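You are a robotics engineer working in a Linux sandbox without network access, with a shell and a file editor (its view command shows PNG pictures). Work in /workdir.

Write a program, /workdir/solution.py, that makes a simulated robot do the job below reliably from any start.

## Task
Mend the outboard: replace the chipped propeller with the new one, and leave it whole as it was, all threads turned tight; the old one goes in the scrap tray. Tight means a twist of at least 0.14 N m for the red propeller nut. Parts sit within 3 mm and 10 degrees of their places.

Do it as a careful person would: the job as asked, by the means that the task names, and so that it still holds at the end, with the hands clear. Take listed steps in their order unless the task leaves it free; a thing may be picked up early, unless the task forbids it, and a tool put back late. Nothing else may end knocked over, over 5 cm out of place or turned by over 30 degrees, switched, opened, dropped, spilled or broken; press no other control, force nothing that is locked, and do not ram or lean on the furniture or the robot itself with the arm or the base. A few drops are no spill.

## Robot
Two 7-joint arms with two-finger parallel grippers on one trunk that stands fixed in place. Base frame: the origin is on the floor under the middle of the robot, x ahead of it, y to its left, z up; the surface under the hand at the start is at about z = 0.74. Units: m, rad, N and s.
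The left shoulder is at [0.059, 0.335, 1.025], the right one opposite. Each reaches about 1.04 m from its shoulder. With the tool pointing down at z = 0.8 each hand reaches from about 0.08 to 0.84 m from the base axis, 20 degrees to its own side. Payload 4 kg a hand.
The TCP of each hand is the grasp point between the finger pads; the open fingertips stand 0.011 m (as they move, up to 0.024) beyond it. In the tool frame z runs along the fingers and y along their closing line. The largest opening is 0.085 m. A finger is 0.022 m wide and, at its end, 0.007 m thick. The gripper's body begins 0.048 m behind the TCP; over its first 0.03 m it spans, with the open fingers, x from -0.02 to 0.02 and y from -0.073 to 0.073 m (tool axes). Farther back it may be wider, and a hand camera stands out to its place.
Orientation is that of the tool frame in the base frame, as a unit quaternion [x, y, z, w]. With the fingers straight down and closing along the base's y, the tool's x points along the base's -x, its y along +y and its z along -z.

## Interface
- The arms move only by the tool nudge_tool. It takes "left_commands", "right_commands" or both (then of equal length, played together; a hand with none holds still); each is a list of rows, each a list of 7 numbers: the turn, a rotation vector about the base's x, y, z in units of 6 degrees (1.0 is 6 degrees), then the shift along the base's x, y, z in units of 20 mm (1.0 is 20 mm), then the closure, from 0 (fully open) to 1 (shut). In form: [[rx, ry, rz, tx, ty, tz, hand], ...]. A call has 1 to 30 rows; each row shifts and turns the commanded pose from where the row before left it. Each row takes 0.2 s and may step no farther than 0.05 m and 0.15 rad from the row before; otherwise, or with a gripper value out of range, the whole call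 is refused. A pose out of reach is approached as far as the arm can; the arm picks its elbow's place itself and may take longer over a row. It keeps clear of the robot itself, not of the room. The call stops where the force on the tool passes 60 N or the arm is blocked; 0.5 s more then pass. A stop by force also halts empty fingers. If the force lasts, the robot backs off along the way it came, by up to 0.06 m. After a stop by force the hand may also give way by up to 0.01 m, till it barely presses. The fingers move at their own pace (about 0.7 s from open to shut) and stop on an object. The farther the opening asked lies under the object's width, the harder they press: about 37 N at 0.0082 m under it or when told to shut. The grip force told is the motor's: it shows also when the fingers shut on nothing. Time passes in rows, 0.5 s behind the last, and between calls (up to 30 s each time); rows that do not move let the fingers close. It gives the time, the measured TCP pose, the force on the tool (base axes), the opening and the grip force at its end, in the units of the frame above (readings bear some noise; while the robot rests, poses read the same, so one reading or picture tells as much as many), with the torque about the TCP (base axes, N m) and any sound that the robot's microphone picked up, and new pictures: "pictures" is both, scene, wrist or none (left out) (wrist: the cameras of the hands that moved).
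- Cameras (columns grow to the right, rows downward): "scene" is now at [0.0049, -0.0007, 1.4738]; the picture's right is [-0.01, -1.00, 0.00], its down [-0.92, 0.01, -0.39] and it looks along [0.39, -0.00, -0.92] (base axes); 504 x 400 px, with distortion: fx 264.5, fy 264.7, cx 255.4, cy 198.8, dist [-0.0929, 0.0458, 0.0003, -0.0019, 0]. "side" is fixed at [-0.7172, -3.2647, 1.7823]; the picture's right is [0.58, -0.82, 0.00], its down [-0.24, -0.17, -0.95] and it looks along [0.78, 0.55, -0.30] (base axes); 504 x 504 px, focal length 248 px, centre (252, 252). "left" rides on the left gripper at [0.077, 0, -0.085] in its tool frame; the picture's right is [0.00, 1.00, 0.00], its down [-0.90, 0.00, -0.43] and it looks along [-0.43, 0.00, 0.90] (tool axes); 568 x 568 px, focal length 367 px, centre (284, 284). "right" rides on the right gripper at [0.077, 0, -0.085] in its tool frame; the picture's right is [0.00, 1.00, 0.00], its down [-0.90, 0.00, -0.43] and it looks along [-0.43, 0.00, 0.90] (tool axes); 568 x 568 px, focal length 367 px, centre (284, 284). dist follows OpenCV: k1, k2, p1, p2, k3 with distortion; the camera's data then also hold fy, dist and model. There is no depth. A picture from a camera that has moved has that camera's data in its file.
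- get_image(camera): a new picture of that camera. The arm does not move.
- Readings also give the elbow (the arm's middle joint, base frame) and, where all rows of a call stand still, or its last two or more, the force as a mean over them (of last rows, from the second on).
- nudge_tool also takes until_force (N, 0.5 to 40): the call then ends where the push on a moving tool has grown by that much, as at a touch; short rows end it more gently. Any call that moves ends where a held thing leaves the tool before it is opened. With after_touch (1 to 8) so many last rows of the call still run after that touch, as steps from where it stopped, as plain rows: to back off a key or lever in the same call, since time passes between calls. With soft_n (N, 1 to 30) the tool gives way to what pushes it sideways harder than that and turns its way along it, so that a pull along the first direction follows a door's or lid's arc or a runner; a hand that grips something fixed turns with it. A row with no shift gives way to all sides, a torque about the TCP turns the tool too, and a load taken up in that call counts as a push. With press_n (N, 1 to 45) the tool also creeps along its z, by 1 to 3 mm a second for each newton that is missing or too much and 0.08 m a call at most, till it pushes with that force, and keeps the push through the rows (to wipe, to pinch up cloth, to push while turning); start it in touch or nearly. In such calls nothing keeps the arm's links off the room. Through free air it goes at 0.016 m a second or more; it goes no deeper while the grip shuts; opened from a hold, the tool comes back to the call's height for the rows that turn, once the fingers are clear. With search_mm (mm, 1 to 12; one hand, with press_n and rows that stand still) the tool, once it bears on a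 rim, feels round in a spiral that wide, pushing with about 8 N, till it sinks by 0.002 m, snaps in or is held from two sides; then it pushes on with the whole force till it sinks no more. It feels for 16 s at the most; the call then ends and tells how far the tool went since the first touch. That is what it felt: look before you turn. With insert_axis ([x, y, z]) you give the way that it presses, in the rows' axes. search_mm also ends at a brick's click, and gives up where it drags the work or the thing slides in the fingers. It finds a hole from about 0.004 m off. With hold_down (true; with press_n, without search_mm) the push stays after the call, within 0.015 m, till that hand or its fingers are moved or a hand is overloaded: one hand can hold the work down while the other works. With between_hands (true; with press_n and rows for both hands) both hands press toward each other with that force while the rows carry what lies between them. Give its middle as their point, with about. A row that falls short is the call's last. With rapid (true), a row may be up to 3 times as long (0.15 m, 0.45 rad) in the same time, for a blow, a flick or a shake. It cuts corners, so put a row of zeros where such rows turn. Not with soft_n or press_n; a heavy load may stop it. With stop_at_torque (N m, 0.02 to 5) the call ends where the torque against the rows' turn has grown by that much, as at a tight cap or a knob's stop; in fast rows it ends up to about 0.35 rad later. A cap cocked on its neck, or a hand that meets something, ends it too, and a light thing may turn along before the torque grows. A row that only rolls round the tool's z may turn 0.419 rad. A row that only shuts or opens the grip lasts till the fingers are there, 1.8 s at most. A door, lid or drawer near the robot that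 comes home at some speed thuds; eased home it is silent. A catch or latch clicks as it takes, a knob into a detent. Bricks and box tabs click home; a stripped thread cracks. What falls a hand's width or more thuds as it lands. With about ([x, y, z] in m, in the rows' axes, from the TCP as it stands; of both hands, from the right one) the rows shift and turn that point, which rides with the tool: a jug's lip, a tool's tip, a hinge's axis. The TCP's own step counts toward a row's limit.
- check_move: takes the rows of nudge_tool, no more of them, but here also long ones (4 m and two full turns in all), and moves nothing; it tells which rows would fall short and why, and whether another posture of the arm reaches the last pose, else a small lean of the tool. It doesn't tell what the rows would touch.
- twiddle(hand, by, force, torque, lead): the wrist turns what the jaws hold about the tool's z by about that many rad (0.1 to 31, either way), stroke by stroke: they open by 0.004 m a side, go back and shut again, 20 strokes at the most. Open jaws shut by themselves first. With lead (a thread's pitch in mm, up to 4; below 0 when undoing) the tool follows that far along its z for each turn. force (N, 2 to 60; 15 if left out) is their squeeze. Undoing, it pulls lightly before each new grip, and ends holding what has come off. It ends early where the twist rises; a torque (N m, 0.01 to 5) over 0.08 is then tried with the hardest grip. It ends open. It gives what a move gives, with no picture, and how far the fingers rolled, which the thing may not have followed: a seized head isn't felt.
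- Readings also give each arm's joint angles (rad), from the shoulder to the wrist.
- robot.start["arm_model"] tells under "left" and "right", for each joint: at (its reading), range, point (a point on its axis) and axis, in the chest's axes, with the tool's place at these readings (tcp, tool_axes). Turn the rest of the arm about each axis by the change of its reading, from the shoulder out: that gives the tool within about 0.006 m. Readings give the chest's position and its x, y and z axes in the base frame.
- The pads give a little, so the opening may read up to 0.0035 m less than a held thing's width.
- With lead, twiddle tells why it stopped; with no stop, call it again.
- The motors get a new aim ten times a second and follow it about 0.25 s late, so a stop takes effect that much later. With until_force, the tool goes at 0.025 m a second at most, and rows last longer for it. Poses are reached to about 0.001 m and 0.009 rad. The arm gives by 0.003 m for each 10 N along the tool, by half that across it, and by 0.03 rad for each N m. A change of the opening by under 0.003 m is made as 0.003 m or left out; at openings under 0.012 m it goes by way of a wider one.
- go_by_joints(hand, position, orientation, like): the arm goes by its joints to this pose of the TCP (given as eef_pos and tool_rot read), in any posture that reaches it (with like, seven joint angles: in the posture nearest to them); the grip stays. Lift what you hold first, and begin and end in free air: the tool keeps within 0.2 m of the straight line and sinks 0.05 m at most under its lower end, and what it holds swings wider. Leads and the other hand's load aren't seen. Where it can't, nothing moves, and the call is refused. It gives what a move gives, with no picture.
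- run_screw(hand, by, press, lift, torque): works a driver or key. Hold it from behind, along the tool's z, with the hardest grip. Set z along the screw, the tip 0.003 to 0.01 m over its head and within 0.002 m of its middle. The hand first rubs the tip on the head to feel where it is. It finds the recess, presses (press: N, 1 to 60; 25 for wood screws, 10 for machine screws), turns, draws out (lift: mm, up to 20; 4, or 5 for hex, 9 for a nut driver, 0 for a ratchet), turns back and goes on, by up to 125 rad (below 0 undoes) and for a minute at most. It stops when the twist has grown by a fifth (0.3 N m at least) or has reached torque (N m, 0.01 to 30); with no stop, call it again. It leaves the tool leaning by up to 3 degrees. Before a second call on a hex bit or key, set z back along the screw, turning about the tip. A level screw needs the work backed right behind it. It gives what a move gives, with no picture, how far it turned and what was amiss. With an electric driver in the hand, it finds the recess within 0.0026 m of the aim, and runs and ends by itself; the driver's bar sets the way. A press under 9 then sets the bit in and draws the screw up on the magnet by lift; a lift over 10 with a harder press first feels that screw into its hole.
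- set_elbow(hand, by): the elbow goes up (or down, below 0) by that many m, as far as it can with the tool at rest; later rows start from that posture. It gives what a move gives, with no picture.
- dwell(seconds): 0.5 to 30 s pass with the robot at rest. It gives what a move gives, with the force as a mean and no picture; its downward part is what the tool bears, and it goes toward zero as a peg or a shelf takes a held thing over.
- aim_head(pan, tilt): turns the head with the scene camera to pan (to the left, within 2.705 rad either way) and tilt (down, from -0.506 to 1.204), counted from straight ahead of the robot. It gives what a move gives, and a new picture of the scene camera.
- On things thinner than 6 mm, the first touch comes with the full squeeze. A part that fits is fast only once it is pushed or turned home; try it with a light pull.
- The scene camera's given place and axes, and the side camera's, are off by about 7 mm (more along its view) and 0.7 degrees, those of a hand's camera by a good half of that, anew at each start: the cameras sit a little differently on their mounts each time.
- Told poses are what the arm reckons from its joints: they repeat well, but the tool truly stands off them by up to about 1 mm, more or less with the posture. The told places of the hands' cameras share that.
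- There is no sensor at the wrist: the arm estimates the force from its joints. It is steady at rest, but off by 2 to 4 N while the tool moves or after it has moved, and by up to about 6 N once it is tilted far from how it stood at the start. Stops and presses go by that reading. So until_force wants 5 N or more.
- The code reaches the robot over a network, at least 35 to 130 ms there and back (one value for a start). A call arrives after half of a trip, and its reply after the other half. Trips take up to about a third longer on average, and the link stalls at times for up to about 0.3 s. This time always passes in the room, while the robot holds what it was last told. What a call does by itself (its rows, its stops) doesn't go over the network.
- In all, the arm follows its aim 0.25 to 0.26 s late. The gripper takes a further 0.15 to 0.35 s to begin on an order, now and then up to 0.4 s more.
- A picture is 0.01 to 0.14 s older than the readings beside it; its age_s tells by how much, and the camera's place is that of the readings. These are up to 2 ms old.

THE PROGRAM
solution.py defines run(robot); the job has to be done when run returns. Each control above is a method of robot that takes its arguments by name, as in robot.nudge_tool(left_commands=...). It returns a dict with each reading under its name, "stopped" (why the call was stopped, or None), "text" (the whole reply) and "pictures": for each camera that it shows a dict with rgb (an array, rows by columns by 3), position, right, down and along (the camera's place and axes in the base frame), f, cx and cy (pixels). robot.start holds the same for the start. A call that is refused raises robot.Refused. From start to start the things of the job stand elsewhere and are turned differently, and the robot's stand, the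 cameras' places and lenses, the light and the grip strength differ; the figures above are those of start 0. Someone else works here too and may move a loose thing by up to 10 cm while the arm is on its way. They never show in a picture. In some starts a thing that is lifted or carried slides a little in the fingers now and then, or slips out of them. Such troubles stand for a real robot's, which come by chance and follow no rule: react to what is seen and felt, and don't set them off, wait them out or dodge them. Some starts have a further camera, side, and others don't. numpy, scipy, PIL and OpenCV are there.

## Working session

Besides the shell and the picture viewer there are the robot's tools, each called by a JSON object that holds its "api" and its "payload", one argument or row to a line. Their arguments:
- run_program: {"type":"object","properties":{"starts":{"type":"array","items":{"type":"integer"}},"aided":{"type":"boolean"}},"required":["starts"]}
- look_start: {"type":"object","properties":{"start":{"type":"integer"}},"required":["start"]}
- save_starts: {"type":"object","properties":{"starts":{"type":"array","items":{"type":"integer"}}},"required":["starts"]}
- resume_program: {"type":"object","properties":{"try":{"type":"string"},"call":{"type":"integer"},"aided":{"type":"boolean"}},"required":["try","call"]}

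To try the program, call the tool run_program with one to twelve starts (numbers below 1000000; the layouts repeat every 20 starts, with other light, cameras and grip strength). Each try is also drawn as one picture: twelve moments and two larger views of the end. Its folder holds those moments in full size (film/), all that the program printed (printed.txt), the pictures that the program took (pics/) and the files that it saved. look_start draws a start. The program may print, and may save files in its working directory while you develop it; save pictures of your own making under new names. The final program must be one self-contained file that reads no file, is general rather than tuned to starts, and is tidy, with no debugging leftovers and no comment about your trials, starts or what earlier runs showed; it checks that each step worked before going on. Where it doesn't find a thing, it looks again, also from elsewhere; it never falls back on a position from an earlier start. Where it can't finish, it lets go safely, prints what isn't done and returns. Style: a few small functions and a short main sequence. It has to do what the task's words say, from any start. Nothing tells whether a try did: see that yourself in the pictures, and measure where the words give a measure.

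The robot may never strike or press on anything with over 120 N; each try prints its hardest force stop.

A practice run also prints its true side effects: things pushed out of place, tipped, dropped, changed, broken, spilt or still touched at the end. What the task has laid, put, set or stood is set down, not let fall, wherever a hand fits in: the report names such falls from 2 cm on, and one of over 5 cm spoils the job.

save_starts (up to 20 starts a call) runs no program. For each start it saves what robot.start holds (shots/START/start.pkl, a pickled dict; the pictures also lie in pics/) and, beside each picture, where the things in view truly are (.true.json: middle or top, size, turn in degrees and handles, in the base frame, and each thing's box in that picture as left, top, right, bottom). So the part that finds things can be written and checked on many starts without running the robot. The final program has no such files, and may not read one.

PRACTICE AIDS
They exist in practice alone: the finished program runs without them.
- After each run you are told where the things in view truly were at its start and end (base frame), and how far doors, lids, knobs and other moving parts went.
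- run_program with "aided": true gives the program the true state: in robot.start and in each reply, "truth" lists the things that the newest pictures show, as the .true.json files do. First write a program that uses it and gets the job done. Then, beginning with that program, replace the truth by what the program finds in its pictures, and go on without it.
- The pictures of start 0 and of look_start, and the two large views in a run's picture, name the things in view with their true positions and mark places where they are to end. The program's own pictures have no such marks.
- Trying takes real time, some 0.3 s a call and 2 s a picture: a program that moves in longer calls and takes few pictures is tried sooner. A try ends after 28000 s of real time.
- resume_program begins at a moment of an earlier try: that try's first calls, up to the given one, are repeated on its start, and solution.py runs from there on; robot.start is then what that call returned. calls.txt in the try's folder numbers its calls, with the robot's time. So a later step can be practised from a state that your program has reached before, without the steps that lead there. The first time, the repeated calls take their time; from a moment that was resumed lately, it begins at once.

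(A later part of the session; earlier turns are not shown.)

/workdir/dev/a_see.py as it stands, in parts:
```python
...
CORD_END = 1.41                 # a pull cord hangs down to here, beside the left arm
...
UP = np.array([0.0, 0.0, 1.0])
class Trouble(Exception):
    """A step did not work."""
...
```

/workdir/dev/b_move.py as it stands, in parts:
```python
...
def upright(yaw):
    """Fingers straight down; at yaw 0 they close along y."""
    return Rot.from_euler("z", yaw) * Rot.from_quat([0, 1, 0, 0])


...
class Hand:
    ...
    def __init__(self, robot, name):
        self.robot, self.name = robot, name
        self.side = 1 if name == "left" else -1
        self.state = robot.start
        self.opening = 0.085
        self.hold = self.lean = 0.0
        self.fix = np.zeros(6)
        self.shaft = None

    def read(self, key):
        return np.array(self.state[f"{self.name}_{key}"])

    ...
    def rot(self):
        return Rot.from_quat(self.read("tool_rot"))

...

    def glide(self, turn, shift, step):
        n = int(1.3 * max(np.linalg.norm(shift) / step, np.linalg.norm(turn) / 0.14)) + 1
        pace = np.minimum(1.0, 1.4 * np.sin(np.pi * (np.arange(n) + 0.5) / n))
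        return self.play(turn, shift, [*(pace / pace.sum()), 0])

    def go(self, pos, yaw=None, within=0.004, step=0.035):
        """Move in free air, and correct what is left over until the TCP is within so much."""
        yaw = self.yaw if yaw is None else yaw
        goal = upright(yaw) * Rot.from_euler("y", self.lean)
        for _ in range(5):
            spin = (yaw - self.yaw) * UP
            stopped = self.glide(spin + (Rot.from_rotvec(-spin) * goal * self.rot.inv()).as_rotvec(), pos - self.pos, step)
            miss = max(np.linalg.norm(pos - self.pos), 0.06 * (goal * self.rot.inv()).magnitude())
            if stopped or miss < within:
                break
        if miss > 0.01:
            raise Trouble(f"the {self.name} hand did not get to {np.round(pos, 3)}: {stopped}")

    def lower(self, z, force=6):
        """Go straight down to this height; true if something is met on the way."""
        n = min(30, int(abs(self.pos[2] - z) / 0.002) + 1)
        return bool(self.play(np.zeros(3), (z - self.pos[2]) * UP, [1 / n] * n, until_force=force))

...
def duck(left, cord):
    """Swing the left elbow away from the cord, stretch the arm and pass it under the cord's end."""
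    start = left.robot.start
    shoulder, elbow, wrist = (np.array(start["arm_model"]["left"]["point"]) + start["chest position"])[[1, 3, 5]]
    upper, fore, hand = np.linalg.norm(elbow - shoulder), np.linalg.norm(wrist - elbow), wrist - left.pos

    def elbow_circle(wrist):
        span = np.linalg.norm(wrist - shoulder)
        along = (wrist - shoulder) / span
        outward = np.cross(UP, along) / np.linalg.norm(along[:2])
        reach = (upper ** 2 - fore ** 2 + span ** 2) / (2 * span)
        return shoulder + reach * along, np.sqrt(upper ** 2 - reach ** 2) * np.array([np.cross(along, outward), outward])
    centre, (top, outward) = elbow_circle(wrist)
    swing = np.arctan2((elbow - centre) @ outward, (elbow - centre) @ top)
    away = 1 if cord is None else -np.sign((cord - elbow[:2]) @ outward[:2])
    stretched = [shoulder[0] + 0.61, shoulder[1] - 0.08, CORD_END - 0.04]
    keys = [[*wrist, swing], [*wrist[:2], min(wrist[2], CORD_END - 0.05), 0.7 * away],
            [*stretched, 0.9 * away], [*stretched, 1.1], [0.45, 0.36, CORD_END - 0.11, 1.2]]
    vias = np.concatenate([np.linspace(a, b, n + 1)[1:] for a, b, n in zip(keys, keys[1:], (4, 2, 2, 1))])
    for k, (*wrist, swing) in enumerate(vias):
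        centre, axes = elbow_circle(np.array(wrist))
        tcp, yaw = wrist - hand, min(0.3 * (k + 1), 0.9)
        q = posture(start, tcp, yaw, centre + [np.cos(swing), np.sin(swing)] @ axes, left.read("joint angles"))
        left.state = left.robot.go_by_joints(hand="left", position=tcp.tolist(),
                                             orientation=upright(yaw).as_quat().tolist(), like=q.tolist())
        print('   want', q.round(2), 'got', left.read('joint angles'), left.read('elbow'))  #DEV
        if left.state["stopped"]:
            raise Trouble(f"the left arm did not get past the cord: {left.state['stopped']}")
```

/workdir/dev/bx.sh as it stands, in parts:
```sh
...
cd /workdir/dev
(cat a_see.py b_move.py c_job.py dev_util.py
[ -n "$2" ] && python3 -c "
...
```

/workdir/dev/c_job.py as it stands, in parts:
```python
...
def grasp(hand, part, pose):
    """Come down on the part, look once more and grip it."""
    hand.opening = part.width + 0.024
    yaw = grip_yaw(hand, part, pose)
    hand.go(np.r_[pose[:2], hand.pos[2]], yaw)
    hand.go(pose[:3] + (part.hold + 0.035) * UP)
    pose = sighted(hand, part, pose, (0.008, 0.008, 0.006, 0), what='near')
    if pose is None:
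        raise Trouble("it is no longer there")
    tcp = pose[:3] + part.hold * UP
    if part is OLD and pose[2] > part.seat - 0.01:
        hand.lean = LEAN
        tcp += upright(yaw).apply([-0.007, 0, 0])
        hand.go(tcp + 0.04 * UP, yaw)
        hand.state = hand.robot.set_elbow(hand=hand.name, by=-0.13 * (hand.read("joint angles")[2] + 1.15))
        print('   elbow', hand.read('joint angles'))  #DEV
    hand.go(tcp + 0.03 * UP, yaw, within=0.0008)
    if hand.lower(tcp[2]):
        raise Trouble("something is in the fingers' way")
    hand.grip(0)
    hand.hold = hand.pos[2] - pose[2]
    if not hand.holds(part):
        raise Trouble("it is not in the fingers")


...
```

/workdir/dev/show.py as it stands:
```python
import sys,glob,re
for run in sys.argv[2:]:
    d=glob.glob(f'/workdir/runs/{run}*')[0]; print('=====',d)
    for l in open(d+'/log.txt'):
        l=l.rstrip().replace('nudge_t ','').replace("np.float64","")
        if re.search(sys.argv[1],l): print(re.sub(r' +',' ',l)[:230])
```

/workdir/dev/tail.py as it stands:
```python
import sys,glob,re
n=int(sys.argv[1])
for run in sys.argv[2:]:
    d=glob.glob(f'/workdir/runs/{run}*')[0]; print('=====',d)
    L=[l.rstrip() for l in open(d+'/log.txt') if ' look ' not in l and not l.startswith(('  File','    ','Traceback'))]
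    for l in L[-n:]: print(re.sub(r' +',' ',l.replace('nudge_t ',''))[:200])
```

{"api": "run_program", "payload": {
  "starts": [0,1,2,3,4,8],
  "aided": true
}}

```text
start 0: the program ran to its end; ended at 787 s after 218 calls; force stops 0; side effects: none; picture: runs/019_start0/film.png
truly, at the start (base frame, m): new propeller middle [0.459, 0.179, 0.757], turned 160.0 degrees; brass thrust washer middle [0.423, -0.055, 0.866], turned -90.0 degrees; zinc anode middle [0.423, -0.055, 0.877], turned -90.0 degrees; red propeller nut middle [0.423, -0.055, 0.893], turned -90.0 degrees; chipped propeller middle [0.423, -0.055, 0.845], turned -90.0 degrees; scrap tray top [0.423, -0.317, 0.743], turned 90.0 degrees; scrap tray middle [0.423, -0.317, 0.755], turned -90.0 degrees; electric outboard leaflet middle [0.681, -0.001, 0.873], turned -87.0 degrees
truly, at the end (base frame, m): new propeller middle [0.423, -0.055, 0.845], turned -89.0 degrees; brass thrust washer middle [0.422, -0.055, 0.866], turned -90.0 degrees; zinc anode middle [0.422, -0.055, 0.877], turned -90.0 degrees; red propeller nut middle [0.423, -0.055, 0.893], turned -89.0 degrees; chipped propeller middle [0.422, -0.309, 0.761], turned -91.0 degrees; scrap tray top [0.423, -0.317, 0.743], turned 90.0 degrees; scrap tray middle [0.423, -0.317, 0.755], turned -90.0 degrees; remote receiver middle [0.563, -0.62, 0.752], turned 0.0 degrees; distributor cap middle [0.513, 0.57, 0.79], turned -90.0 degrees; decoy wing middle [0.316, -0.71, 0.759], turned 0.0 degrees; electric outboard leaflet middle [0.681, -0.001, 0.873], turned -87.0 degrees; battery hatch middle [0.563, -0.755, 0.752], turned -90.0 degrees
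DONE

start 1: the program ran to its end; ended at 518 s after 156 calls; force stops 0; side effects: none; picture: runs/019_start1/film.png
truly, at the start (base frame, m): new propeller middle [0.37, 0.321, 0.757], turned -53.0 degrees; zinc anode middle [0.423, 0.095, 0.877], turned -90.0 degrees; red propeller nut middle [0.423, 0.095, 0.893], turned -90.0 degrees; chipped propeller middle [0.423, 0.095, 0.845], turned -90.0 degrees; scrap tray top [0.423, -0.167, 0.743], turned 90.0 degrees; scrap tray middle [0.423, -0.167, 0.755], turned -90.0 degrees; electric outboard leaflet middle [0.701, 0.107, 0.873], turned -86.0 degrees
truly, at the end (base frame, m): new propeller middle [0.303, 0.279, 0.757], turned -54.0 degrees; brass thrust washer middle [0.298, 0.096, 0.744], turned -90.0 degrees; zinc anode middle [0.297, 0.02, 0.747], turned -90.0 degrees; red propeller nut middle [0.297, -0.055, 0.749], turned -90.0 degrees; chipped propeller middle [0.42, -0.158, 0.761], turned -90.0 degrees; scrap tray top [0.423, -0.167, 0.743], turned 90.0 degrees; scrap tray middle [0.423, -0.167, 0.755], turned -90.0 degrees; remote receiver middle [0.563, -0.47, 0.752], turned 0.0 degrees; electric outboard leaflet middle [0.701, 0.107, 0.873], turned -86.0 degrees; decoy wing middle [0.316, -0.56, 0.759], turned 0.0 degrees; battery hatch middle [0.563, -0.605, 0.752], turned -90.0 degrees; distributor cap middle [0.513, 0.72, 0.79], turned -90.0 degrees
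d not get to [0.37  0.322 0.95 ]: stopped in row 18 (left hand): the arm was blocked (forearm on something outside); the comm
The new propeller: the left hand did not get to [0.371 0.322 0.95 ]: stopped in row 19 (left hand): the arm was blocked (forearm on something outside); the comm
The new propeller: it is no longer there.
The new propeller: the left hand did not get to [0.371 0.321 0.95 ]: stopped in row 8 (left hand): the arm was blocked (forearm on something outside); the comma
Traceback (most recent call last):
  File "solution.py", line 688, in run
  File "solution.py", line 654, in run
  File "solution.py", line 637, in move
<run_path>.Trouble: the new propeller is not in its place

start 2: the program ran to its end; ended at 831 s after 226 calls; force stops 0; side effects: none; picture: runs/019_start2/film.png
truly, at the start (base frame, m): new propeller middle [0.438, 0.255, 0.757], turned 147.0 degrees; zinc anode middle [0.473, 0.045, 0.877], turned -90.0 degrees; red propeller nut middle [0.473, 0.045, 0.893], turned -90.0 degrees; chipped propeller middle [0.473, 0.045, 0.845], turned -90.0 degrees; scrap tray top [0.473, -0.217, 0.743], turned 90.0 degrees; scrap tray middle [0.473, -0.217, 0.755], turned -90.0 degrees
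truly, at the end (base frame, m): new propeller middle [0.473, 0.045, 0.845], turned 89.0 degrees; brass thrust washer middle [0.473, 0.045, 0.866], turned -91.0 degrees; zinc anode middle [0.473, 0.045, 0.877], turned -92.0 degrees; red propeller nut middle [0.473, 0.045, 0.893], turned -89.0 degrees; chipped propeller middle [0.473, -0.211, 0.761], turned -90.0 degrees; scrap tray top [0.473, -0.217, 0.743], turned 90.0 degrees; scrap tray middle [0.473, -0.217, 0.755], turned -90.0 degrees; distributor cap middle [0.563, 0.67, 0.79], turned -90.0 degrees; remote receiver middle [0.613, -0.52, 0.752], turned 0.0 degrees; decoy wing middle [0.366, -0.61, 0.759], turned 0.0 degrees; electric outboard leaflet middle [0.693, 0.145, 0.873], turned -94.0 degrees
The new propeller: the left hand did not get to [0.44  0.254 0.951]: stopped in row 19 (left hand): the arm was blocked (forearm on something outside); the comm
The new propeller: the left hand did not get to [0.44  0.254 0.95 ]: stopped in row 21 (left hand): the arm was blocked (forearm on something outside); the comm
DONE

start 3: the program ran to its end; ended at 794 s after 217 calls; force stops 0; side effects: none; picture: runs/019_start3/film.png
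truly, at the start (base frame, m): new propeller middle [0.564, 0.236, 0.757], turned -41.0 degrees; brass thrust washer middle [0.623, -0.005, 0.866], turned -90.0 degrees; zinc anode middle [0.623, -0.005, 0.877], turned -90.0 degrees; red propeller nut middle [0.623, -0.005, 0.893], turned -90.0 degrees; chipped propeller middle [0.623, -0.005, 0.845], turned -90.0 degrees; scrap tray top [0.623, -0.267, 0.743], turned 90.0 degrees
truly, at the end (base frame, m): new propeller middle [0.623, -0.006, 0.845], turned -90.0 degrees; brass thrust washer middle [0.622, -0.005, 0.866], turned -90.0 degrees; zinc anode middle [0.623, -0.005, 0.877], turned -90.0 degrees; red propeller nut middle [0.623, -0.005, 0.893], turned -89.0 degrees; chipped propeller middle [0.624, -0.26, 0.761], turned -91.0 degrees; scrap tray top [0.623, -0.267, 0.743], turned 90.0 degrees; scrap tray middle [0.623, -0.267, 0.755], turned -90.0 degrees; decoy wing middle [0.516, -0.66, 0.759], turned 0.0 degrees
DONE

start 4: the program ran to its end; ended at 810 s after 217 calls; force stops 0; side effects: none; picture: runs/019_start4/film.png
truly, at the start (base frame, m): new propeller middle [0.57, 0.338, 0.757], turned 121.0 degrees; zinc anode middle [0.473, 0.095, 0.877], turned -90.0 degrees; red propeller nut middle [0.473, 0.095, 0.893], turned -90.0 degrees; chipped propeller middle [0.473, 0.095, 0.845], turned -90.0 degrees; scrap tray top [0.473, -0.167, 0.743], turned 90.0 degrees; scrap tray middle [0.473, -0.167, 0.755], turned -90.0 degrees; electric outboard leaflet middle [0.735, -0.018, 0.873], turned -99.0 degrees
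truly, at the end (base frame, m): new propeller middle [0.473, 0.095, 0.845], turned 90.0 degrees; brass thrust washer middle [0.473, 0.095, 0.866], turned -90.0 degrees; zinc anode middle [0.473, 0.095, 0.877], turned -89.0 degrees; red propeller nut middle [0.473, 0.095, 0.893], turned -90.0 degrees; chipped propeller middle [0.47, -0.159, 0.761], turned -90.0 degrees; scrap tray top [0.473, -0.167, 0.743], turned 90.0 degrees; scrap tray middle [0.473, -0.167, 0.755], turned -90.0 degrees; distributor cap middle [0.563, 0.72, 0.79], turned -90.0 degrees; remote receiver middle [0.613, -0.47, 0.752], turned 0.0 degrees; decoy wing middle [0.366, -0.56, 0.759], turned 0.0 degrees; electric outboard leaflet middle [0.735, -0.018, 0.873], turned -99.0 degrees
The new propeller: it is no longer there.
DONE

start 8: the program ran to its end; ended at 806 s after 221 calls; force stops 0; side effects: none; picture: runs/019_start8/film.png
truly, at the start (base frame, m): new propeller middle [0.471, 0.16, 0.757], turned -113.0 degrees; brass thrust washer middle [0.523, -0.055, 0.866], turned -90.0 degrees; zinc anode middle [0.523, -0.055, 0.877], turned -90.0 degrees; red propeller nut middle [0.523, -0.055, 0.893], turned -90.0 degrees; chipped propeller middle [0.523, -0.055, 0.845], turned -90.0 degrees; scrap tray top [0.523, -0.317, 0.743], turned 90.0 degrees; scrap tray middle [0.523, -0.317, 0.755], turned -90.0 degrees
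truly, at the end (base frame, m): new propeller middle [0.523, -0.055, 0.845], turned -90.0 degrees; brass thrust washer middle [0.522, -0.055, 0.866], turned -90.0 degrees; zinc anode middle [0.522, -0.055, 0.877], turned -90.0 degrees; red propeller nut middle [0.523, -0.055, 0.893], turned -90.0 degrees; chipped propeller middle [0.52, -0.307, 0.761], turned -90.0 degrees; scrap tray top [0.523, -0.317, 0.743], turned 90.0 degrees; scrap tray middle [0.523, -0.317, 0.755], turned -90.0 degrees; decoy wing middle [0.416, -0.71, 0.759], turned 0.0 degrees; distributor cap middle [0.613, 0.57, 0.79], turned -90.0 degrees; remote receiver middle [0.663, -0.62, 0.752], turned 0.0 degrees
The nut: it is no longer there.
DONE
```

```bash
cd /workdir/dev; python3 show.py 'PULL|PUSH|underside|pushed|searched|elbow|tray 0|screw|twiddle.*: 25' 019_start{0,1,2,3,4,8} | cut -c1-200 | grep -v look | sed 's/{.by.*} //; s/tint.*err//'
```

```text
===== /workdir/runs/019_start0
 elbow [-0.541 0.778 -1.117 2.033 0.061 0.433 1.187]
 PULL [ -3.1 -1.5 -19.4]
 tray 0.65 [ 0.422 -0.318 0.74 1.573 0. 0. ]
 tray 0.6 [ 0.422 -0.316 0.74 1.56 0. 0. ]
 tray 0.64 [ 0.423 -0.316 0.74 1.573 0. 0. ]
 underside 0.8836
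 PUSH [-1.8 2.4 18. ]
 pushed 0.8242
 underside 0.8603
 underside 0.8692
 underside 0.8919
#210 t664 twiddle r [0.4231, -0.0548, 0.9166] [49.6 -0.2 0.2] F [-0.6, 1.5, -1.3] w 0.0471 0.1 E 1.393 ['fingers rolled: 17.977', 'strokes: 6']
 screw nut 0.63 tcp [-0.4 0.6 27.6] z 0.8891 yaw 50.0 tilt 0.0  ([-0.1, 1.1, 0.6], 'yaw', -40.0, 'tilt', 0)
#212 t730 twiddle r [0.423, -0.0548, 0.9143] [ 0.2 -0.5 -0.5] F [0.9, -0.4, -2.1] w 0.0471 0.1 E 1.3139 ['fingers rolled: 13.439', 'strokes: 5']
 screw nut 0.61 tcp [ 0.3 1.1 28.6] z 0.8857 yaw -59.0 tilt 0.0  ([-0.1, 1.1, 0.2], 'yaw', -90.0, 'tilt', 0)
#214 t774 twiddle r [0.4228, -0.0545, 0.9133] [58.7 0.4 -0.4] F [-2.1, 0.4, -0.3] w 0.0464 0.0 E 1.3531 STOP the twist at the wrist rose to the tor
 screw nut 0.62 tcp [-0.7 0.4 29.4] z 0.8839 yaw 63.0 tilt 0.0  ([-0.1, 1.1, 0.4], 'yaw', -89.0, 'tilt', 0)
===== /workdir/runs/019_start1
 elbow [-0.124 0.857 -1.098 1.855 0.513 0.374 0.524]
 PULL [ 5.7 3.6 -16.2]
 tray 0.59 [ 0.419 -0.165 0.74 1.56 0. 0. ]
 tray 0.5 [ 0.419 -0.165 0.74 1.558 0. 0. ]
 tray 0.54 [ 0.419 -0.164 0.74 1.562 0. 0. ]
===== /workdir/runs/019_start2
 elbow [-0.25 0.883 -1.086 1.796 0.349 0.449 0.799]
 PULL [ 1. 0. -12.2]
 tray 0.65 [ 0.472 -0.218 0.74 1.564 0. 0. ]
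 tray 0.6 [ 0.472 -0.218 0.74 1.563 0. 0. ]
 tray 0.62 [ 0.472 -0.217 0.74 1.565 0. 0. ]
 underside 0.8805
 PUSH [-0.8 1.3 11.9]
 pushed 0.824
 underside 0.8616
 underside 0.8698
 underside 0.8922
#219 t706 twiddle r [0.473, 0.0451, 0.9157] [50.2 0.3 0.5] F [0.2, 0.3, 1.6] w 0.0473 0.1 E 1.3369 ['hardest press of base, trunk or arm so far: 69
 screw nut 0.63 tcp [-0.7 -0.1 27.2] z 0.8885 yaw 48.0 tilt 0.0  ([0.3, 0.6, -0.0], 'yaw', -40.0, 'tilt', 0)
#221 t768 twiddle r [0.473, 0.0452, 0.9134] [30.1 0.6 0. ] F [-0.3, -0.1, 1.1] w 0.0473 0.1 E 1.33 ['hardest press of base, trunk or arm so far: 69
 screw nut 0.61 tcp [-0.7 0.2 28.2] z 0.8852 yaw 30.0 tilt 0.0  ([0.3, 0.6, -0.3], 'yaw', -60.0, 'tilt', 0)
#223 t822 twiddle r [0.473, 0.0453, 0.9125] [-179.2 -0.2 0.8] F [-0.7, -0.8, 1.2] w 0.0473 0.1 E 1.345 STOP the twist at the wrist rose to the torq
 screw nut 0.64 tcp [ 0.4 -0.7 28.9] z 0.8836 yaw -59.0 tilt 0.0  ([0.3, 0.6, 0.1], 'yaw', -89.0, 'tilt', 0)
===== /workdir/runs/019_start3
 elbow [-0.265 1.107 -1.107 1.271 0.349 0.873 1.059]
 PULL [ 1.5 2.5 -21.4]
 tray 0.53 [ 0.62 -0.271 0.74 1.553 0. 0. ]
 tray 0.56 [ 0.624 -0.266 0.74 1.566 0. 0. ]
 tray 0.5 [ 0.62 -0.265 0.74 1.536 0. 0. ]
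 underside 0.8803
 PUSH [-0.2 -0.5 10.4]
 pushed 0.8234
 underside 0.8598
 underside 0.8698
 underside 0.8927
#210 t670 twiddle r [0.6229, -0.0045, 0.917] [49.4 -0.4 0.2] F [-0.2, 0.4, -1.5] w 0.0472 0.1 E 1.2701 ['fingers rolled: 17.977', 'strokes: 6']
 screw nut 0.62 tcp [-0.5 -0.6 28.3] z 0.8887 yaw -69.0 tilt 0.0  ([0.7, 0.7, 0.2], 'yaw', -39.0, 'tilt', 0)
#212 t732 twiddle r [0.6227, -0.0041, 0.9152] [39. -0.6 -0.7] F [0.0, 1.1, -0.6] w 0.0472 0.1 E 1.2688 ['fingers rolled: 12.741', 'strokes: 5']
 screw nut 0.6 tcp [-0.4 -0.4 29.9] z 0.8853 yaw -19.0 tilt 0.0  ([0.7, 0.7, -0.2], 'yaw', -50.0, 'tilt', 0)
#214 t788 twiddle r [0.6228, -0.0051, 0.9133] [-121.8 0.4 0.6] F [1.1, 1.4, -0.4] w 0.0476 0.0 E 1.2739 STOP the twist at the wrist rose to the tor
 screw nut 0.56 tcp [ 1. 0. 29.6] z 0.8837 yaw 2.0 tilt 0.0  ([0.7, 0.7, 0.2], 'yaw', -89.0, 'tilt', 0)
===== /workdir/runs/019_start4
 elbow [-0.127 0.922 -1.087 1.71 0.463 0.468 0.649]
 PULL [ 0. 1.9 -10.2]
 tray 0.65 [ 0.472 -0.166 0.74 1.567 0. 0. ]
 tray 0.59 [ 0.47 -0.167 0.74 1.575 0. 0. ]
 tray 0.58 [ 0.469 -0.165 0.74 1.559 0. 0. ]
 underside 0.8774
 PUSH [-1.3 1.9 9.7]
 pushed 0.8233
 underside 0.8613
 underside 0.8693
 underside 0.8926
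#210 t688 twiddle r [0.473, 0.0954, 0.9168] [49.5 -0.7 -0.4] F [0.1, 0.5, -1.9] w 0.0473 0.0 E 1.3181 ['fingers rolled: 17.977', 'strokes: 6']
 screw nut 0.57 tcp [ 0.8 1. 28.8] z 0.888 yaw -70.0 tilt 0.0  ([-0.9, 0.6, -0.5], 'yaw', -41.0, 'tilt', 0)
#212 t750 twiddle r [0.4728, 0.095, 0.9147] [49.5 -0.3 -0.2] F [0.0, 2.3, -0.3] w 0.0473 0.0 E 1.315 ['fingers rolled: 12.566', 'strokes: 5']
 screw nut 0.6 tcp [ 0.1 1. 29.3] z 0.8854 yaw -71.0 tilt 0.0  ([-0.9, 0.6, -0.1], 'yaw', -41.0, 'tilt', 0)
#214 t804 twiddle r [0.4731, 0.0958, 0.9125] [-122.4 0.8 0.7] F [-0.7, 1.6, -1.2] w 0.0476 0.0 E 1.3242 STOP the twist at the wrist rose to the tor
 screw nut 0.56 tcp [-1.1 -1.1 29. ] z 0.8835 yaw 1.0 tilt 0.0  ([-0.9, 0.6, 0.0], 'yaw', -90.0, 'tilt', 0)
===== /workdir/runs/019_start8
 elbow [-0.463 0.915 -1.073 1.71 0.185 0.634 1.136]
 PULL [ -0.4 1.7 -14.8]
 tray 0.64 [ 0.52 -0.316 0.74 1.569 0. 0. ]
 tray 0.61 [ 0.52 -0.315 0.74 1.567 0. 0. ]
 tray 0.59 [ 0.521 -0.312 0.74 1.574 0. 0. ]
 underside 0.8838
 PUSH [-3.6 6.2 11.7]
 pushed 0.8235
 underside 0.8608
 underside 0.8701
 underside 0.8928
#214 t680 twiddle r [0.5239, -0.0542, 0.9181] [49.5 -0.4 0.3] F [-1.6, -0.9, 1.5] w 0.0472 0.1 E 1.3509 ['fingers rolled: 17.977', 'strokes: 6']
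 screw nut 0.6 tcp [ 0.8 -1. 28.1] z 0.89 yaw -69.0 tilt 0.0  ([1.2, -0.2, 1.5], 'yaw', -39.0, 'tilt', 0)
#216 t744 twiddle r [0.5234, -0.0544, 0.9149] [19. -0.4 -0.3] F [-0.6, -0.1, 1.1] w 0.0472 0.1 E 1.341 ['fingers rolled: 13.09', 'strokes: 5']
 screw nut 0.54 tcp [-0.3 -0.9 28.8] z 0.8861 yaw -41.0 tilt 0.0  ([1.2, -0.2, 0.6], 'yaw', -70.0, 'tilt', 0)
#218 t797 twiddle r [0.5237, -0.0544, 0.9138] [176.4 0. 0.3] F [1.3, -0.3, 2.0] w 0.0467 0.0 E 1.3581 STOP the twist at the wrist rose to the torqu
 screw nut 0.51 tcp [ 0.5 0.6 29.8] z 0.884 yaw 2.0 tilt 0.0  ([1.2, -0.2, 0.5], 'yaw', -90.0, 'tilt', 0)
```

```bash
cd /workdir/dev; python3 tail.py 42 019_start1 | cut -c1-190; grep -h "want" ../runs/019_start1/log.txt | tail -1; grep -h cord ../runs/019_start1/log.txt
```

```text
===== /workdir/runs/019_start1
 down chipped propeller 0.48 tcp [ 6.9 -0.7 120.7] z 0.743 yaw 89.0 tilt 0.0 tint [0.04 0.07] err ([-1.2, 0.0, -1.0], 'yaw', -90.0, 'tilt', 0)
#124 t443 r [0.4192, -0.1648, 0.9892] [-90.3 0.2 -0.1] F [0.7, 0.4, 0.3] w 0.0716 0.1 E 1.4
#125 t446 r [0.4203, -0.2551, 0.9899] [-28.6 -0.1 0. ] F [0.6, 0.7, 0.9] w 0.0716 0.0 E 1.361
#126 aim_head {'pan': -0.4, 'tilt': 1.0}
 tray 0.54 [ 0.419 -0.164 0.74 1.562 0. 0. ]
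#127 t451 l [0.4424, 0.3352, 0.95] [0.1 0.1 0.3] F [-0.5, 0.4, 0.6] w 0.0852 0.1 E 1.2407
 bench new propeller 0.53 tcp [ 71.1 -13.6 210.1] z 0.74 yaw -54.0 tilt 0.0 tint [0.02 0.01] err ([0.9, 1.7, -0.0], 'yaw', -53.0, 'tilt', 0)
#129 t454 l [0.3712, 0.3238, 0.9498] [-0.3 0.1 -0.1] F [2.0, -1.5, -1.1] w 0.0852 0.0 E 1.262
 bench new propeller 0.58 tcp [ 0. -1.3 209.8] z 0.74 yaw -54.0 tilt 0.0 tint [0.04 0.02] err ([0.7, 1.0, -0.0], 'yaw', -53.0, 'tilt', 0)
#131 t460 l [0.3701, 0.3215, 0.944] [87.6 1.5 0.9] F [1.2, -0.6, -1.0] w 0.0752 0.1 E 1.352 STOP stopped in row 15 (left hand): the arm was blocked (forearm on something outside); the comman
The new propeller: the left hand did not get to [0.371 0.322 0.95 ]: stopped in row 15 (left hand): the arm was blocked (forearm on something outside); the commanded pose is now the measured
#132 t461 l [0.3701, 0.3215, 0.9439] [87.6 1.5 0.9] F [1.2, -0.6, -0.9] w 0.0852 0.0 E 1.353 ['hardest press of base, trunk or arm so far: 59 N']
#133 t462 l [0.3701, 0.3213, 0.9501] [87.6 0. 0. ] F [0.9, -0.9, 2.0] w 0.0852 0.1 E 1.3601 ['hardest press of base, trunk or arm so far: 59 N']
#134 t465 l [0.3703, 0.3214, 0.9501] [-0.2 -0. -0.2] F [1.7, -0.5, -0.9] w 0.0852 0.0 E 1.2478 ['hardest press of base, trunk or arm so far: 59 N']
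 bench new propeller 0.59 tcp [ -0.5 1.6 210.1] z 0.74 yaw -54.0 tilt 0.0 tint [0.04 0.02] err ([0.8, 1.1, -0.0], 'yaw', -53.0, 'tilt', 0)
#136 t471 l [0.3687, 0.3212, 0.9456] [96.3 1. 1.3] F [2.0, -1.0, -0.4] w 0.0752 0.2 E 1.353 STOP stopped in row 16 (left hand): the arm was blocked (forearm on something outside); the comman
The new propeller: the left hand did not get to [0.371 0.322 0.95 ]: stopped in row 16 (left hand): the arm was blocked (forearm on something outside); the commanded pose is now the measured
#137 t473 l [0.3686, 0.3212, 0.9456] [96.3 1. 1.3] F [1.9, -1.1, -0.3] w 0.0852 0.1 E 1.353 ['hardest press of base, trunk or arm so far: 60 N']
#138 t474 l [0.3686, 0.3214, 0.9503] [96.3 0.1 0.1] F [3.0, -1.6, 0.3] w 0.0852 0.0 E 1.359 ['hardest press of base, trunk or arm so far: 60 N']
#139 t477 l [0.3684, 0.3214, 0.9501] [-0.1 -0.3 0. ] F [0.5, -0.6, 1.2] w 0.0852 0.0 E 1.2361 ['hardest press of base, trunk or arm so far: 60 N']
 bench new propeller 0.59 tcp [ -0.7 0.8 210.1] z 0.74 yaw -54.0 tilt 0.0 tint [0.04 0.02] err ([0.3, 1.2, 0.0], 'yaw', -53.0, 'tilt', 0)
#141 t484 l [0.3691, 0.321, 0.9457] [106.1 1. 1.5] F [0.9, -0.7, -0.1] w 0.0752 0.0 E 1.353 STOP stopped in row 18 (left hand): the arm was blocked (forearm on something outside); the comman
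The new propeller: the left hand did not get to [0.37 0.322 0.95 ]: stopped in row 18 (left hand): the arm was blocked (forearm on something outside); the commanded pose is now the measured 
#142 t485 l [0.369, 0.3209, 0.9457] [106.1 1. 1.5] F [0.8, -0.7, 0.0] w 0.0852 0.0 E 1.353 ['hardest press of base, trunk or arm so far: 62 N']
#143 t486 l [0.3692, 0.3209, 0.9504] [106. 0.2 0.1] F [2.0, -1.6, -0.6] w 0.0852 0.1 E 1.3592 ['hardest press of base, trunk or arm so far: 62 N']
#144 t490 l [0.369, 0.3211, 0.9502] [ 0.2 -0.2 -0.1] F [1.6, -1.1, 1.2] w 0.0852 0.0 E 1.223 ['hardest press of base, trunk or arm so far: 62 N']
 bench new propeller 0.59 tcp [ -0.8 1.1 210.2] z 0.74 yaw -54.0 tilt 0.0 tint [0.04 0.02] err ([0.6, 0.8, 0.0], 'yaw', -53.0, 'tilt', 0)
#146 t496 l [0.37, 0.3201, 0.9456] [113.8 0.6 1.5] F [2.6, 0.7, 0.8] w 0.0752 0.1 E 1.3629 STOP stopped in row 19 (left hand): the arm was blocked (forearm on something outside); the command
The new propeller: the left hand did not get to [0.371 0.322 0.95 ]: stopped in row 19 (left hand): the arm was blocked (forearm on something outside); the commanded pose is now the measured
#147 t497 l [0.3698, 0.321, 0.945] [114.1 0.5 1.6] F [1.4, 0.0, -0.2] w 0.0852 0.1 E 1.363 ['the left forearm leant on something, up to 24 N', 'hardest press of base, trunk or arm so far: 62
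#148 t499 l [0.368, 0.3183, 0.9436] [114.1 0.8 1.7] F [1.7, -0.3, -0.3] w 0.0852 0.0 E 1.352 STOP stopped in row 2 (left hand): the arm was blocked (forearm on something outside); the comman
#149 t503 l [0.3699, 0.3209, 0.9494] [-0.1 -0.8 1.4] F [0.6, -1.9, -0.3] w 0.0852 0.0 E 1.2189 ['hardest press of base, trunk or arm so far: 86 N']
 bench new propeller 0.59 tcp [ 1.9 -3.9 209.4] z 0.74 yaw -54.0 tilt 0.0 tint [0.04 0.02] err ([0.9, 1.0, 0.0], 'yaw', -53.0, 'tilt', 0)
#151 t510 l [0.3707, 0.3236, 0.9479] [126.1 0.9 2.1] F [1.2, -0.9, 1.1] w 0.0752 0.0 E 1.3641 ['the left forearm leant on something, up to 32 N', 'hardest press of base, trunk or arm so far:
#152 t512 l [0.3706, 0.321, 0.8156] [125.7 -0.3 -0.4] F [1.2, -1.1, 0.2] w 0.0752 0.0 E 1.3281 ['the left forearm leant on something, up to 23 N', 'hardest press of base, trunk or arm so far
 near new propeller 0.11 tcp [-1.5 9.1 65.8] z 0.7497 yaw -102.0 tilt 0.0 tint [0.11 0.18] err ([59.5, 38.4, 9.7], 'yaw', -54.0, 'tilt', 0)
The new propeller: it is no longer there.
#154 t514 l [0.3708, 0.3211, 0.8158] [125.7 -0.3 -0.4] F [1.2, -1.1, 0.3] w 0.0852 0.1 E 1.3281 ['hardest press of base, trunk or arm so far: 86 N']
#155 t517 l [0.3681, 0.3169, 0.9191] [125.6 0.3 1.1] F [0.9, -0.8, 0.1] w 0.0852 0.0 E 1.3531 STOP stopped in row 8 (left hand): the arm was blocked (forearm on something outside); the comma
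The new propeller: the left hand did not get to [0.371 0.321 0.95 ]: stopped in row 8 (left hand): the arm was blocked (forearm on something outside); the commanded pose is now the measured 
#156 t518 l [0.3682, 0.3169, 0.9192] [125.6 0.3 1.1] F [0.7, -0.9, 0.2] w 0.0852 0.0 E 1.3531 ['hardest press of base, trunk or arm so far: 86 N']
<run_path>.Trouble: the new propeller is not in its place
   want [-0.93  0.9  -1.71  1.72  0.89  1.59  1.39] got [-0.932  0.878 -1.684  1.724  0.873  1.56   1.408] [0.2411 0.5941 1.2981]
   nut [0.41994049 0.09402732] cord [-0.242  0.405]
```

```bash
cd /workdir/dev; python3 - <<'E'
s=open('b_move.py').read()
a=s.index('    def go(self'); b=s.index('    def lower(')
s=s[:a]+'''    def go(self, pos, yaw=None, within=0.004, step=0.035):
        """Move in free air, and correct what is left over until the TCP is within so much."""
        yaw = self.yaw if yaw is None else yaw
        goal = upright(yaw) * Rot.from_euler("y", self.lean)
        pieces = int(abs(yaw - self.yaw) / 0.6) + 1 if self.under_cord else 1
        for left in range(pieces, -4, -1):
            spin = (yaw - self.yaw) * UP
            turn = spin + (Rot.from_rotvec(-spin) * goal * self.rot.inv()).as_rotvec()
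            stopped = self.glide(turn / max(left, 1), (pos - self.pos) / max(left, 1), step)
            miss = max(np.linalg.norm(pos - self.pos), 0.06 * (goal * self.rot.inv()).magnitude())
            if stopped or miss < within:
                break
        if miss > 0.01:
            raise Trouble(f"the {self.name} hand did not get to {np.round(pos, 3)}: {stopped}")

'''+s[b:]
s=s.replace('''    def glide(self, turn, shift, step):
''','''    def set_elbow(self, by):
        self.state = self.robot.set_elbow(hand=self.name, by=float(by))

    def glide(self, turn, shift, step):
        elbow = self.read("elbow")[2] + 0.1 * max(turn[2], 0) + 0.6 * max(shift[2], 0)
        if self.under_cord and elbow > CORD_END - 0.1:
            self.set_elbow(CORD_END - 0.13 - elbow)
''')
s=s.replace('''        self.shaft = None
''','''        self.shaft = None
        self.under_cord = False
''')
s=s.replace('''            raise Trouble(f"the left arm did not get past the cord: {left.state['stopped']}")
''','''            raise Trouble(f"the left arm did not get past the cord: {left.state['stopped']}")
    left.under_cord = True
''')
open('b_move.py','w').write(s)
s=open('c_job.py').read()
s=s.replace('''hand.state = hand.robot.set_elbow(hand=hand.name, by=-0.13 * (hand.read("joint angles")[2] + 1.15))''','''hand.set_elbow(-0.13 * (hand.read("joint angles")[2] + 1.15))''')
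s=s.replace("hand.opening = part.width + 0.024","hand.opening = part.width + 0.018")
open('c_job.py','w').write(s)
E
cat a_see.py b_move.py c_job.py z_log.py > ../solution.py; python3 show.py 'nut' 019_start8 | grep -v look | sed -n '/bench nut/,$p' | head -8; python3 show.py 'new prop' 019_start4 | grep -v look | head -8
```

```text
 bench nut 0.55 tcp [ 0.2 -0. 210.3] z 0.74 yaw -60.0 tilt 0.0 tint [0.91 0.07] err ([1.9, -0.2, 0.5], 'yaw', -89.0, 'tilt', 0)
 near nut 0.12 tcp [14. 6.6 55.1] z 0.7466 yaw -61.0 tilt 0.0 tint [0.15 0.23] err ([-48.2, -86.8, 7.1], 'yaw', -94.0, 'tilt', 0)
The nut: it is no longer there.
 bench nut 0.52 tcp [-36.4 93.3 209.5] z 0.74 yaw -5.0 tilt 0.0 tint [0.93 0.09] err ([2.6, -0.9, 0.5], 'yaw', -94.0, 'tilt', 0)
 near nut 0.49 tcp [ 0.4 1.2 61.7] z 0.7402 yaw -65.0 tilt 0.0 tint [0.98 0.09] err ([2.0, -0.3, 0.7], 'yaw', -94.0, 'tilt', 0)
 held nut 0.6 tcp [-0.5 -0.7 27.9] z 0.9077 yaw 61.0 tilt 0.7 tint [0.96 0.09] err ([1.6, -0.1, 0.2], 'yaw', -89.0, 'tilt', 0)
 screw nut 0.6 tcp [ 0.8 -1. 28.1] z 0.89 yaw -69.0 tilt 0.0 tint [0.93 0.06] err ([1.2, -0.2, 1.5], 'yaw', -39.0, 'tilt', 0)
 screw nut 0.54 tcp [-0.3 -0.9 28.8] z 0.8861 yaw -41.0 tilt 0.0 tint [1.01 0.09] err ([1.2, -0.2, 0.6], 'yaw', -70.0, 'tilt', 0)
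===== /workdir/runs/019_start4
 bench new propeller 0.63 tcp [-77.9 3.4 209.4] z 0.74 yaw -59.0 tilt 0.0 tint [-0.02 -0.02] err ([0.7, 0.9, -0.0], 'yaw', 121.0, 'tilt', 0)
 bench new propeller 0.62 tcp [-47.9 -0.5 210.2] z 0.74 yaw -59.0 tilt 0.0 tint [-0.03 -0.02] err ([0.8, 1.1, -0.0], 'yaw', 121.0, 'tilt', 0)
 near new propeller 0.12 tcp [ 7.1 9.3 70.8] z 0.7429 yaw -90.0 tilt 0.0 tint [0.05 0.15] err ([-69.2, 26.3, 2.9], 'yaw', 123.0, 'tilt', 0)
The new propeller: it is no longer there.
 bench new propeller 0.61 tcp [-112.2 -33.8 210.2] z 0.74 yaw -57.0 tilt 0.0 tint [-0.03 -0.03] err ([0.0, 2.6, 0.0], 'yaw', 123.0, 'tilt', 0)
 near new propeller 0.64 tcp [ 1.3 -0.2 74.9] z 0.7391 yaw -57.0 tilt 0.0 tint [ 0.01 -0.03] err ([-0.0, 2.0, -0.9], 'yaw', 123.0, 'tilt', 0)
 held new propeller 0.67 tcp [-1.4 0.1 39.9] z 0.9078 yaw 89.0 tilt 0.3 tint [-0.05 -0.05] err ([-0.4, 2.1, -1.2], 'yaw', 89.0, 'tilt', 0)
```

{"api": "run_program", "payload": {
  "starts": [1,2,7,9,10,11,12,13],
  "aided": true
}}

```text
start 1: the program ran to its end; ended at 827 s after 237 calls; force stops 0; side effects: none; picture: runs/020_start1/film.png
truly, at the start (base frame, m): new propeller middle [0.37, 0.321, 0.757], turned -53.0 degrees; zinc anode middle [0.423, 0.095, 0.877], turned -90.0 degrees; red propeller nut middle [0.423, 0.095, 0.893], turned -90.0 degrees; chipped propeller middle [0.423, 0.095, 0.845], turned -90.0 degrees; scrap tray top [0.423, -0.167, 0.743], turned 90.0 degrees; scrap tray middle [0.423, -0.167, 0.755], turned -90.0 degrees; electric outboard leaflet middle [0.701, 0.107, 0.873], turned -86.0 degrees
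truly, at the end (base frame, m): new propeller middle [0.423, 0.095, 0.845], turned -89.0 degrees; brass thrust washer middle [0.422, 0.095, 0.866], turned -90.0 degrees; zinc anode middle [0.423, 0.095, 0.877], turned -92.0 degrees; red propeller nut middle [0.423, 0.095, 0.893], turned -91.0 degrees; chipped propeller middle [0.423, -0.156, 0.761], turned -89.0 degrees; scrap tray top [0.423, -0.167, 0.743], turned 90.0 degrees; scrap tray middle [0.423, -0.167, 0.755], turned -90.0 degrees; remote receiver middle [0.563, -0.47, 0.752], turned 0.0 degrees; distributor cap middle [0.513, 0.72, 0.79], turned -90.0 degrees; decoy wing middle [0.316, -0.56, 0.759], turned 0.0 degrees; battery hatch middle [0.563, -0.605, 0.752], turned -90.0 degrees
The anode: it is no longer there.
DONE

start 2: the program ran to its end; ended at 828 s after 234 calls; force stops 0; side effects: none; picture: runs/020_start2/film.png
truly, at the start (base frame, m): new propeller middle [0.438, 0.255, 0.757], turned 147.0 degrees; zinc anode middle [0.473, 0.045, 0.877], turned -90.0 degrees; red propeller nut middle [0.473, 0.045, 0.893], turned -90.0 degrees; chipped propeller middle [0.473, 0.045, 0.845], turned -90.0 degrees; scrap tray top [0.473, -0.217, 0.743], turned 90.0 degrees; scrap tray middle [0.473, -0.217, 0.755], turned -90.0 degrees
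truly, at the end (base frame, m): new propeller middle [0.474, 0.045, 0.845], turned 90.0 degrees; brass thrust washer middle [0.472, 0.045, 0.866], turned -90.0 degrees; zinc anode middle [0.474, 0.045, 0.877], turned -90.0 degrees; red propeller nut middle [0.473, 0.045, 0.893], turned -89.0 degrees; chipped propeller middle [0.472, -0.21, 0.761], turned -90.0 degrees; scrap tray top [0.473, -0.217, 0.743], turned 90.0 degrees; scrap tray middle [0.473, -0.217, 0.755], turned -90.0 degrees; distributor cap middle [0.563, 0.67, 0.79], turned -90.0 degrees; remote receiver middle [0.613, -0.52, 0.752], turned 0.0 degrees; decoy wing middle [0.366, -0.61, 0.759], turned 0.0 degrees; electric outboard leaflet middle [0.693, 0.145, 0.873], turned -94.0 degrees
The washer: it is no longer there.
DONE

start 7: the program ran to its end; ended at 809 s after 227 calls; force stops 0; side effects: none; picture: runs/020_start7/film.png
truly, at the start (base frame, m): new propeller middle [0.346, 0.253, 0.757], turned -49.0 degrees; zinc anode middle [0.423, -0.005, 0.877], turned -90.0 degrees; red propeller nut middle [0.423, -0.005, 0.893], turned -90.0 degrees; chipped propeller middle [0.423, -0.005, 0.845], turned -90.0 degrees; scrap tray top [0.423, -0.267, 0.743], turned 90.0 degrees; scrap tray middle [0.423, -0.267, 0.755], turned -90.0 degrees; electric outboard leaflet middle [0.659, -0.049, 0.873], turned -88.0 degrees
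truly, at the end (base frame, m): new propeller middle [0.423, -0.005, 0.845], turned -89.0 degrees; brass thrust washer middle [0.423, -0.005, 0.866], turned -90.0 degrees; zinc anode middle [0.423, -0.005, 0.877], turned -90.0 degrees; red propeller nut middle [0.423, -0.005, 0.893], turned -90.0 degrees; chipped propeller middle [0.421, -0.256, 0.761], turned -90.0 degrees; scrap tray top [0.423, -0.267, 0.743], turned 90.0 degrees; scrap tray middle [0.423, -0.267, 0.755], turned -90.0 degrees; remote receiver middle [0.563, -0.57, 0.752], turned 0.0 degrees; distributor cap middle [0.513, 0.62, 0.79], turned -90.0 degrees; decoy wing middle [0.316, -0.66, 0.759], turned 0.0 degrees; electric outboard leaflet middle [0.659, -0.049, 0.873], turned -88.0 degrees; battery hatch middle [0.563, -0.705, 0.752], turned -90.0 degrees
DONE

start 9: the program ran to its end; ended at 860 s after 248 calls; force stops 0; side effects: none; picture: runs/020_start9/film.png
truly, at the start (base frame, m): new propeller middle [0.45, 0.252, 0.757], turned 34.0 degrees; zinc anode middle [0.473, 0.045, 0.877], turned -90.0 degrees; red propeller nut middle [0.473, 0.045, 0.893], turned -90.0 degrees; chipped propeller middle [0.473, 0.045, 0.845], turned -90.0 degrees; scrap tray top [0.473, -0.217, 0.743], turned 90.0 degrees; scrap tray middle [0.473, -0.217, 0.755], turned -90.0 degrees; electric outboard leaflet middle [0.717, 0.132, 0.873], turned -102.0 degrees
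truly, at the end (base frame, m): new propeller middle [0.473, 0.044, 0.845], turned 90.0 degrees; brass thrust washer middle [0.472, 0.045, 0.866], turned -90.0 degrees; zinc anode middle [0.473, 0.045, 0.877], turned -90.0 degrees; red propeller nut middle [0.473, 0.045, 0.893], turned -90.0 degrees; chipped propeller middle [0.476, -0.206, 0.761], turned -94.0 degrees; scrap tray top [0.473, -0.217, 0.743], turned 90.0 degrees; scrap tray middle [0.473, -0.217, 0.755], turned -90.0 degrees; distributor cap middle [0.563, 0.67, 0.79], turned -90.0 degrees; remote receiver middle [0.613, -0.52, 0.752], turned 0.0 degrees; decoy wing middle [0.366, -0.61, 0.759], turned 0.0 degrees; electric outboard leaflet middle [0.717, 0.132, 0.873], turned -102.0 degrees
The nut: it sits askew in the fingers.
DONE

start 10: the program ran to its end; ended at 387 s after 103 calls; force stops 0; side effects: none; picture: runs/020_start10/film.png
truly, at the start (base frame, m): new propeller middle [0.562, 0.213, 0.757], turned 18.0 degrees; brass thrust washer middle [0.473, -0.105, 0.866], turned -90.0 degrees; zinc anode middle [0.473, -0.105, 0.877], turned -90.0 degrees; red propeller nut middle [0.473, -0.105, 0.893], turned -90.0 degrees; chipped propeller middle [0.473, -0.105, 0.845], turned -90.0 degrees; scrap tray top [0.473, -0.367, 0.743], turned 90.0 degrees; scrap tray middle [0.473, -0.367, 0.755], turned -90.0 degrees; electric outboard leaflet middle [0.726, -0.161, 0.873], turned -90.0 degrees
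truly, at the end (base frame, m): new propeller middle [0.562, 0.213, 0.757], turned 18.0 degrees; brass thrust washer middle [0.473, -0.105, 0.866], turned -90.0 degrees; zinc anode middle [0.014, -0.169, 0.053], turned 67.0 degrees; red propeller nut middle [0.349, -0.255, 0.749], turned -91.0 degrees; chipped propeller middle [0.473, -0.105, 0.845], turned -90.0 degrees; scrap tray top [0.473, -0.367, 0.743], turned 90.0 degrees; scrap tray middle [0.473, -0.367, 0.755], turned -90.0 degrees; remote receiver middle [0.613, -0.67, 0.752], turned 0.0 degrees; distributor cap middle [0.563, 0.52, 0.79], turned -90.0 degrees; electric outboard leaflet middle [0.726, -0.161, 0.873], turned -90.0 degrees; decoy wing middle [0.366, -0.76, 0.759], turned 0.0 degrees; battery hatch middle [0.613, -0.805, 0.752], turned -90.0 degrees
The anode: it has slipped from the fingers.
The anode: it is nowhere to be seen.
Traceback (most recent call last):
  File "solution.py", line 698, in run
  File "solution.py", line 660, in run
  File "solution.py", line 647, in move
<run_path>.Trouble: the anode is not in its place

start 11: the program ran to its end; ended at 866 s after 258 calls; force stops 0; side effects: none; picture: runs/020_start11/film.png
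truly, at the start (base frame, m): new propeller middle [0.413, 0.218, 0.757], turned -100.0 degrees; zinc anode middle [0.473, 0.045, 0.877], turned -90.0 degrees; red propeller nut middle [0.473, 0.045, 0.893], turned -90.0 degrees; chipped propeller middle [0.473, 0.045, 0.845], turned -90.0 degrees; scrap tray top [0.473, -0.217, 0.743], turned 90.0 degrees; scrap tray middle [0.473, -0.217, 0.755], turned -90.0 degrees
truly, at the end (base frame, m): new propeller middle [0.473, 0.045, 0.845], turned -90.0 degrees; brass thrust washer middle [0.472, 0.045, 0.866], turned -91.0 degrees; zinc anode middle [0.472, 0.045, 0.877], turned -91.0 degrees; red propeller nut middle [0.473, 0.045, 0.893], turned -88.0 degrees; chipped propeller middle [0.478, -0.209, 0.761], turned -92.0 degrees; scrap tray top [0.473, -0.217, 0.743], turned 90.0 degrees; scrap tray middle [0.473, -0.217, 0.755], turned -90.0 degrees; distributor cap middle [0.563, 0.67, 0.79], turned -90.0 degrees; remote receiver middle [0.613, -0.52, 0.752], turned 0.0 degrees; decoy wing middle [0.366, -0.61, 0.759], turned 0.0 degrees
The anode: it has slipped from the fingers.
The new propeller: it has slipped from the fingers.
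DONE

start 12: the program ran to its end; ended at 819 s after 234 calls; force stops 0; side effects: none; picture: runs/020_start12/film.png
truly, at the start (base frame, m): new propeller middle [0.366, 0.292, 0.757], turned 174.0 degrees; zinc anode middle [0.423, -0.005, 0.877], turned -90.0 degrees; red propeller nut middle [0.423, -0.005, 0.893], turned -90.0 degrees; chipped propeller middle [0.423, -0.005, 0.845], turned -90.0 degrees; scrap tray top [0.423, -0.267, 0.743], turned 90.0 degrees; scrap tray middle [0.423, -0.267, 0.755], turned -90.0 degrees; electric outboard leaflet middle [0.692, 0.052, 0.873], turned -96.0 degrees
truly, at the end (base frame, m): new propeller middle [0.423, -0.005, 0.845], turned -89.0 degrees; brass thrust washer middle [0.422, -0.005, 0.866], turned -90.0 degrees; zinc anode middle [0.423, -0.004, 0.877], turned -90.0 degrees; red propeller nut middle [0.423, -0.005, 0.893], turned -91.0 degrees; chipped propeller middle [0.421, -0.256, 0.761], turned -90.0 degrees; scrap tray top [0.423, -0.267, 0.743], turned 90.0 degrees; scrap tray middle [0.423, -0.267, 0.755], turned -90.0 degrees; remote receiver middle [0.563, -0.57, 0.752], turned 0.0 degrees; distributor cap middle [0.513, 0.62, 0.79], turned -90.0 degrees; decoy wing middle [0.316, -0.66, 0.759], turned 0.0 degrees; electric outboard leaflet middle [0.692, 0.052, 0.873], turned -96.0 degrees; battery hatch middle [0.563, -0.705, 0.752], turned -90.0 degrees
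The new propeller: it is no longer there.
DONE

start 13: the program ran to its end; ended at 823 s after 239 calls; force stops 0; side effects: none; picture: runs/020_start13/film.png
truly, at the start (base frame, m): new propeller middle [0.567, 0.21, 0.757], turned 163.0 degrees; zinc anode middle [0.423, -0.105, 0.877], turned -90.0 degrees; red propeller nut middle [0.423, -0.105, 0.893], turned -90.0 degrees; chipped propeller middle [0.423, -0.105, 0.845], turned -90.0 degrees; scrap tray top [0.423, -0.367, 0.743], turned 90.0 degrees; electric outboard leaflet middle [0.698, -0.161, 0.873], turned -86.0 degrees; scrap tray middle [0.423, -0.367, 0.755], turned -90.0 degrees
truly, at the end (base frame, m): new propeller middle [0.423, -0.105, 0.845], turned -89.0 degrees; brass thrust washer middle [0.422, -0.105, 0.866], turned -90.0 degrees; zinc anode middle [0.422, -0.105, 0.877], turned -90.0 degrees; red propeller nut middle [0.423, -0.105, 0.893], turned -90.0 degrees; chipped propeller middle [0.424, -0.36, 0.761], turned -90.0 degrees; scrap tray top [0.423, -0.367, 0.743], turned 90.0 degrees; scrap tray middle [0.423, -0.367, 0.755], turned -90.0 degrees; distributor cap middle [0.513, 0.52, 0.79], turned -90.0 degrees; decoy wing middle [0.316, -0.76, 0.759], turned 0.0 degrees; electric outboard leaflet middle [0.698, -0.161, 0.873], turned -86.0 degrees; battery hatch middle [0.563, -0.805, 0.752], turned -90.0 degrees
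The washer: it has slipped from the fingers.
DONE
```

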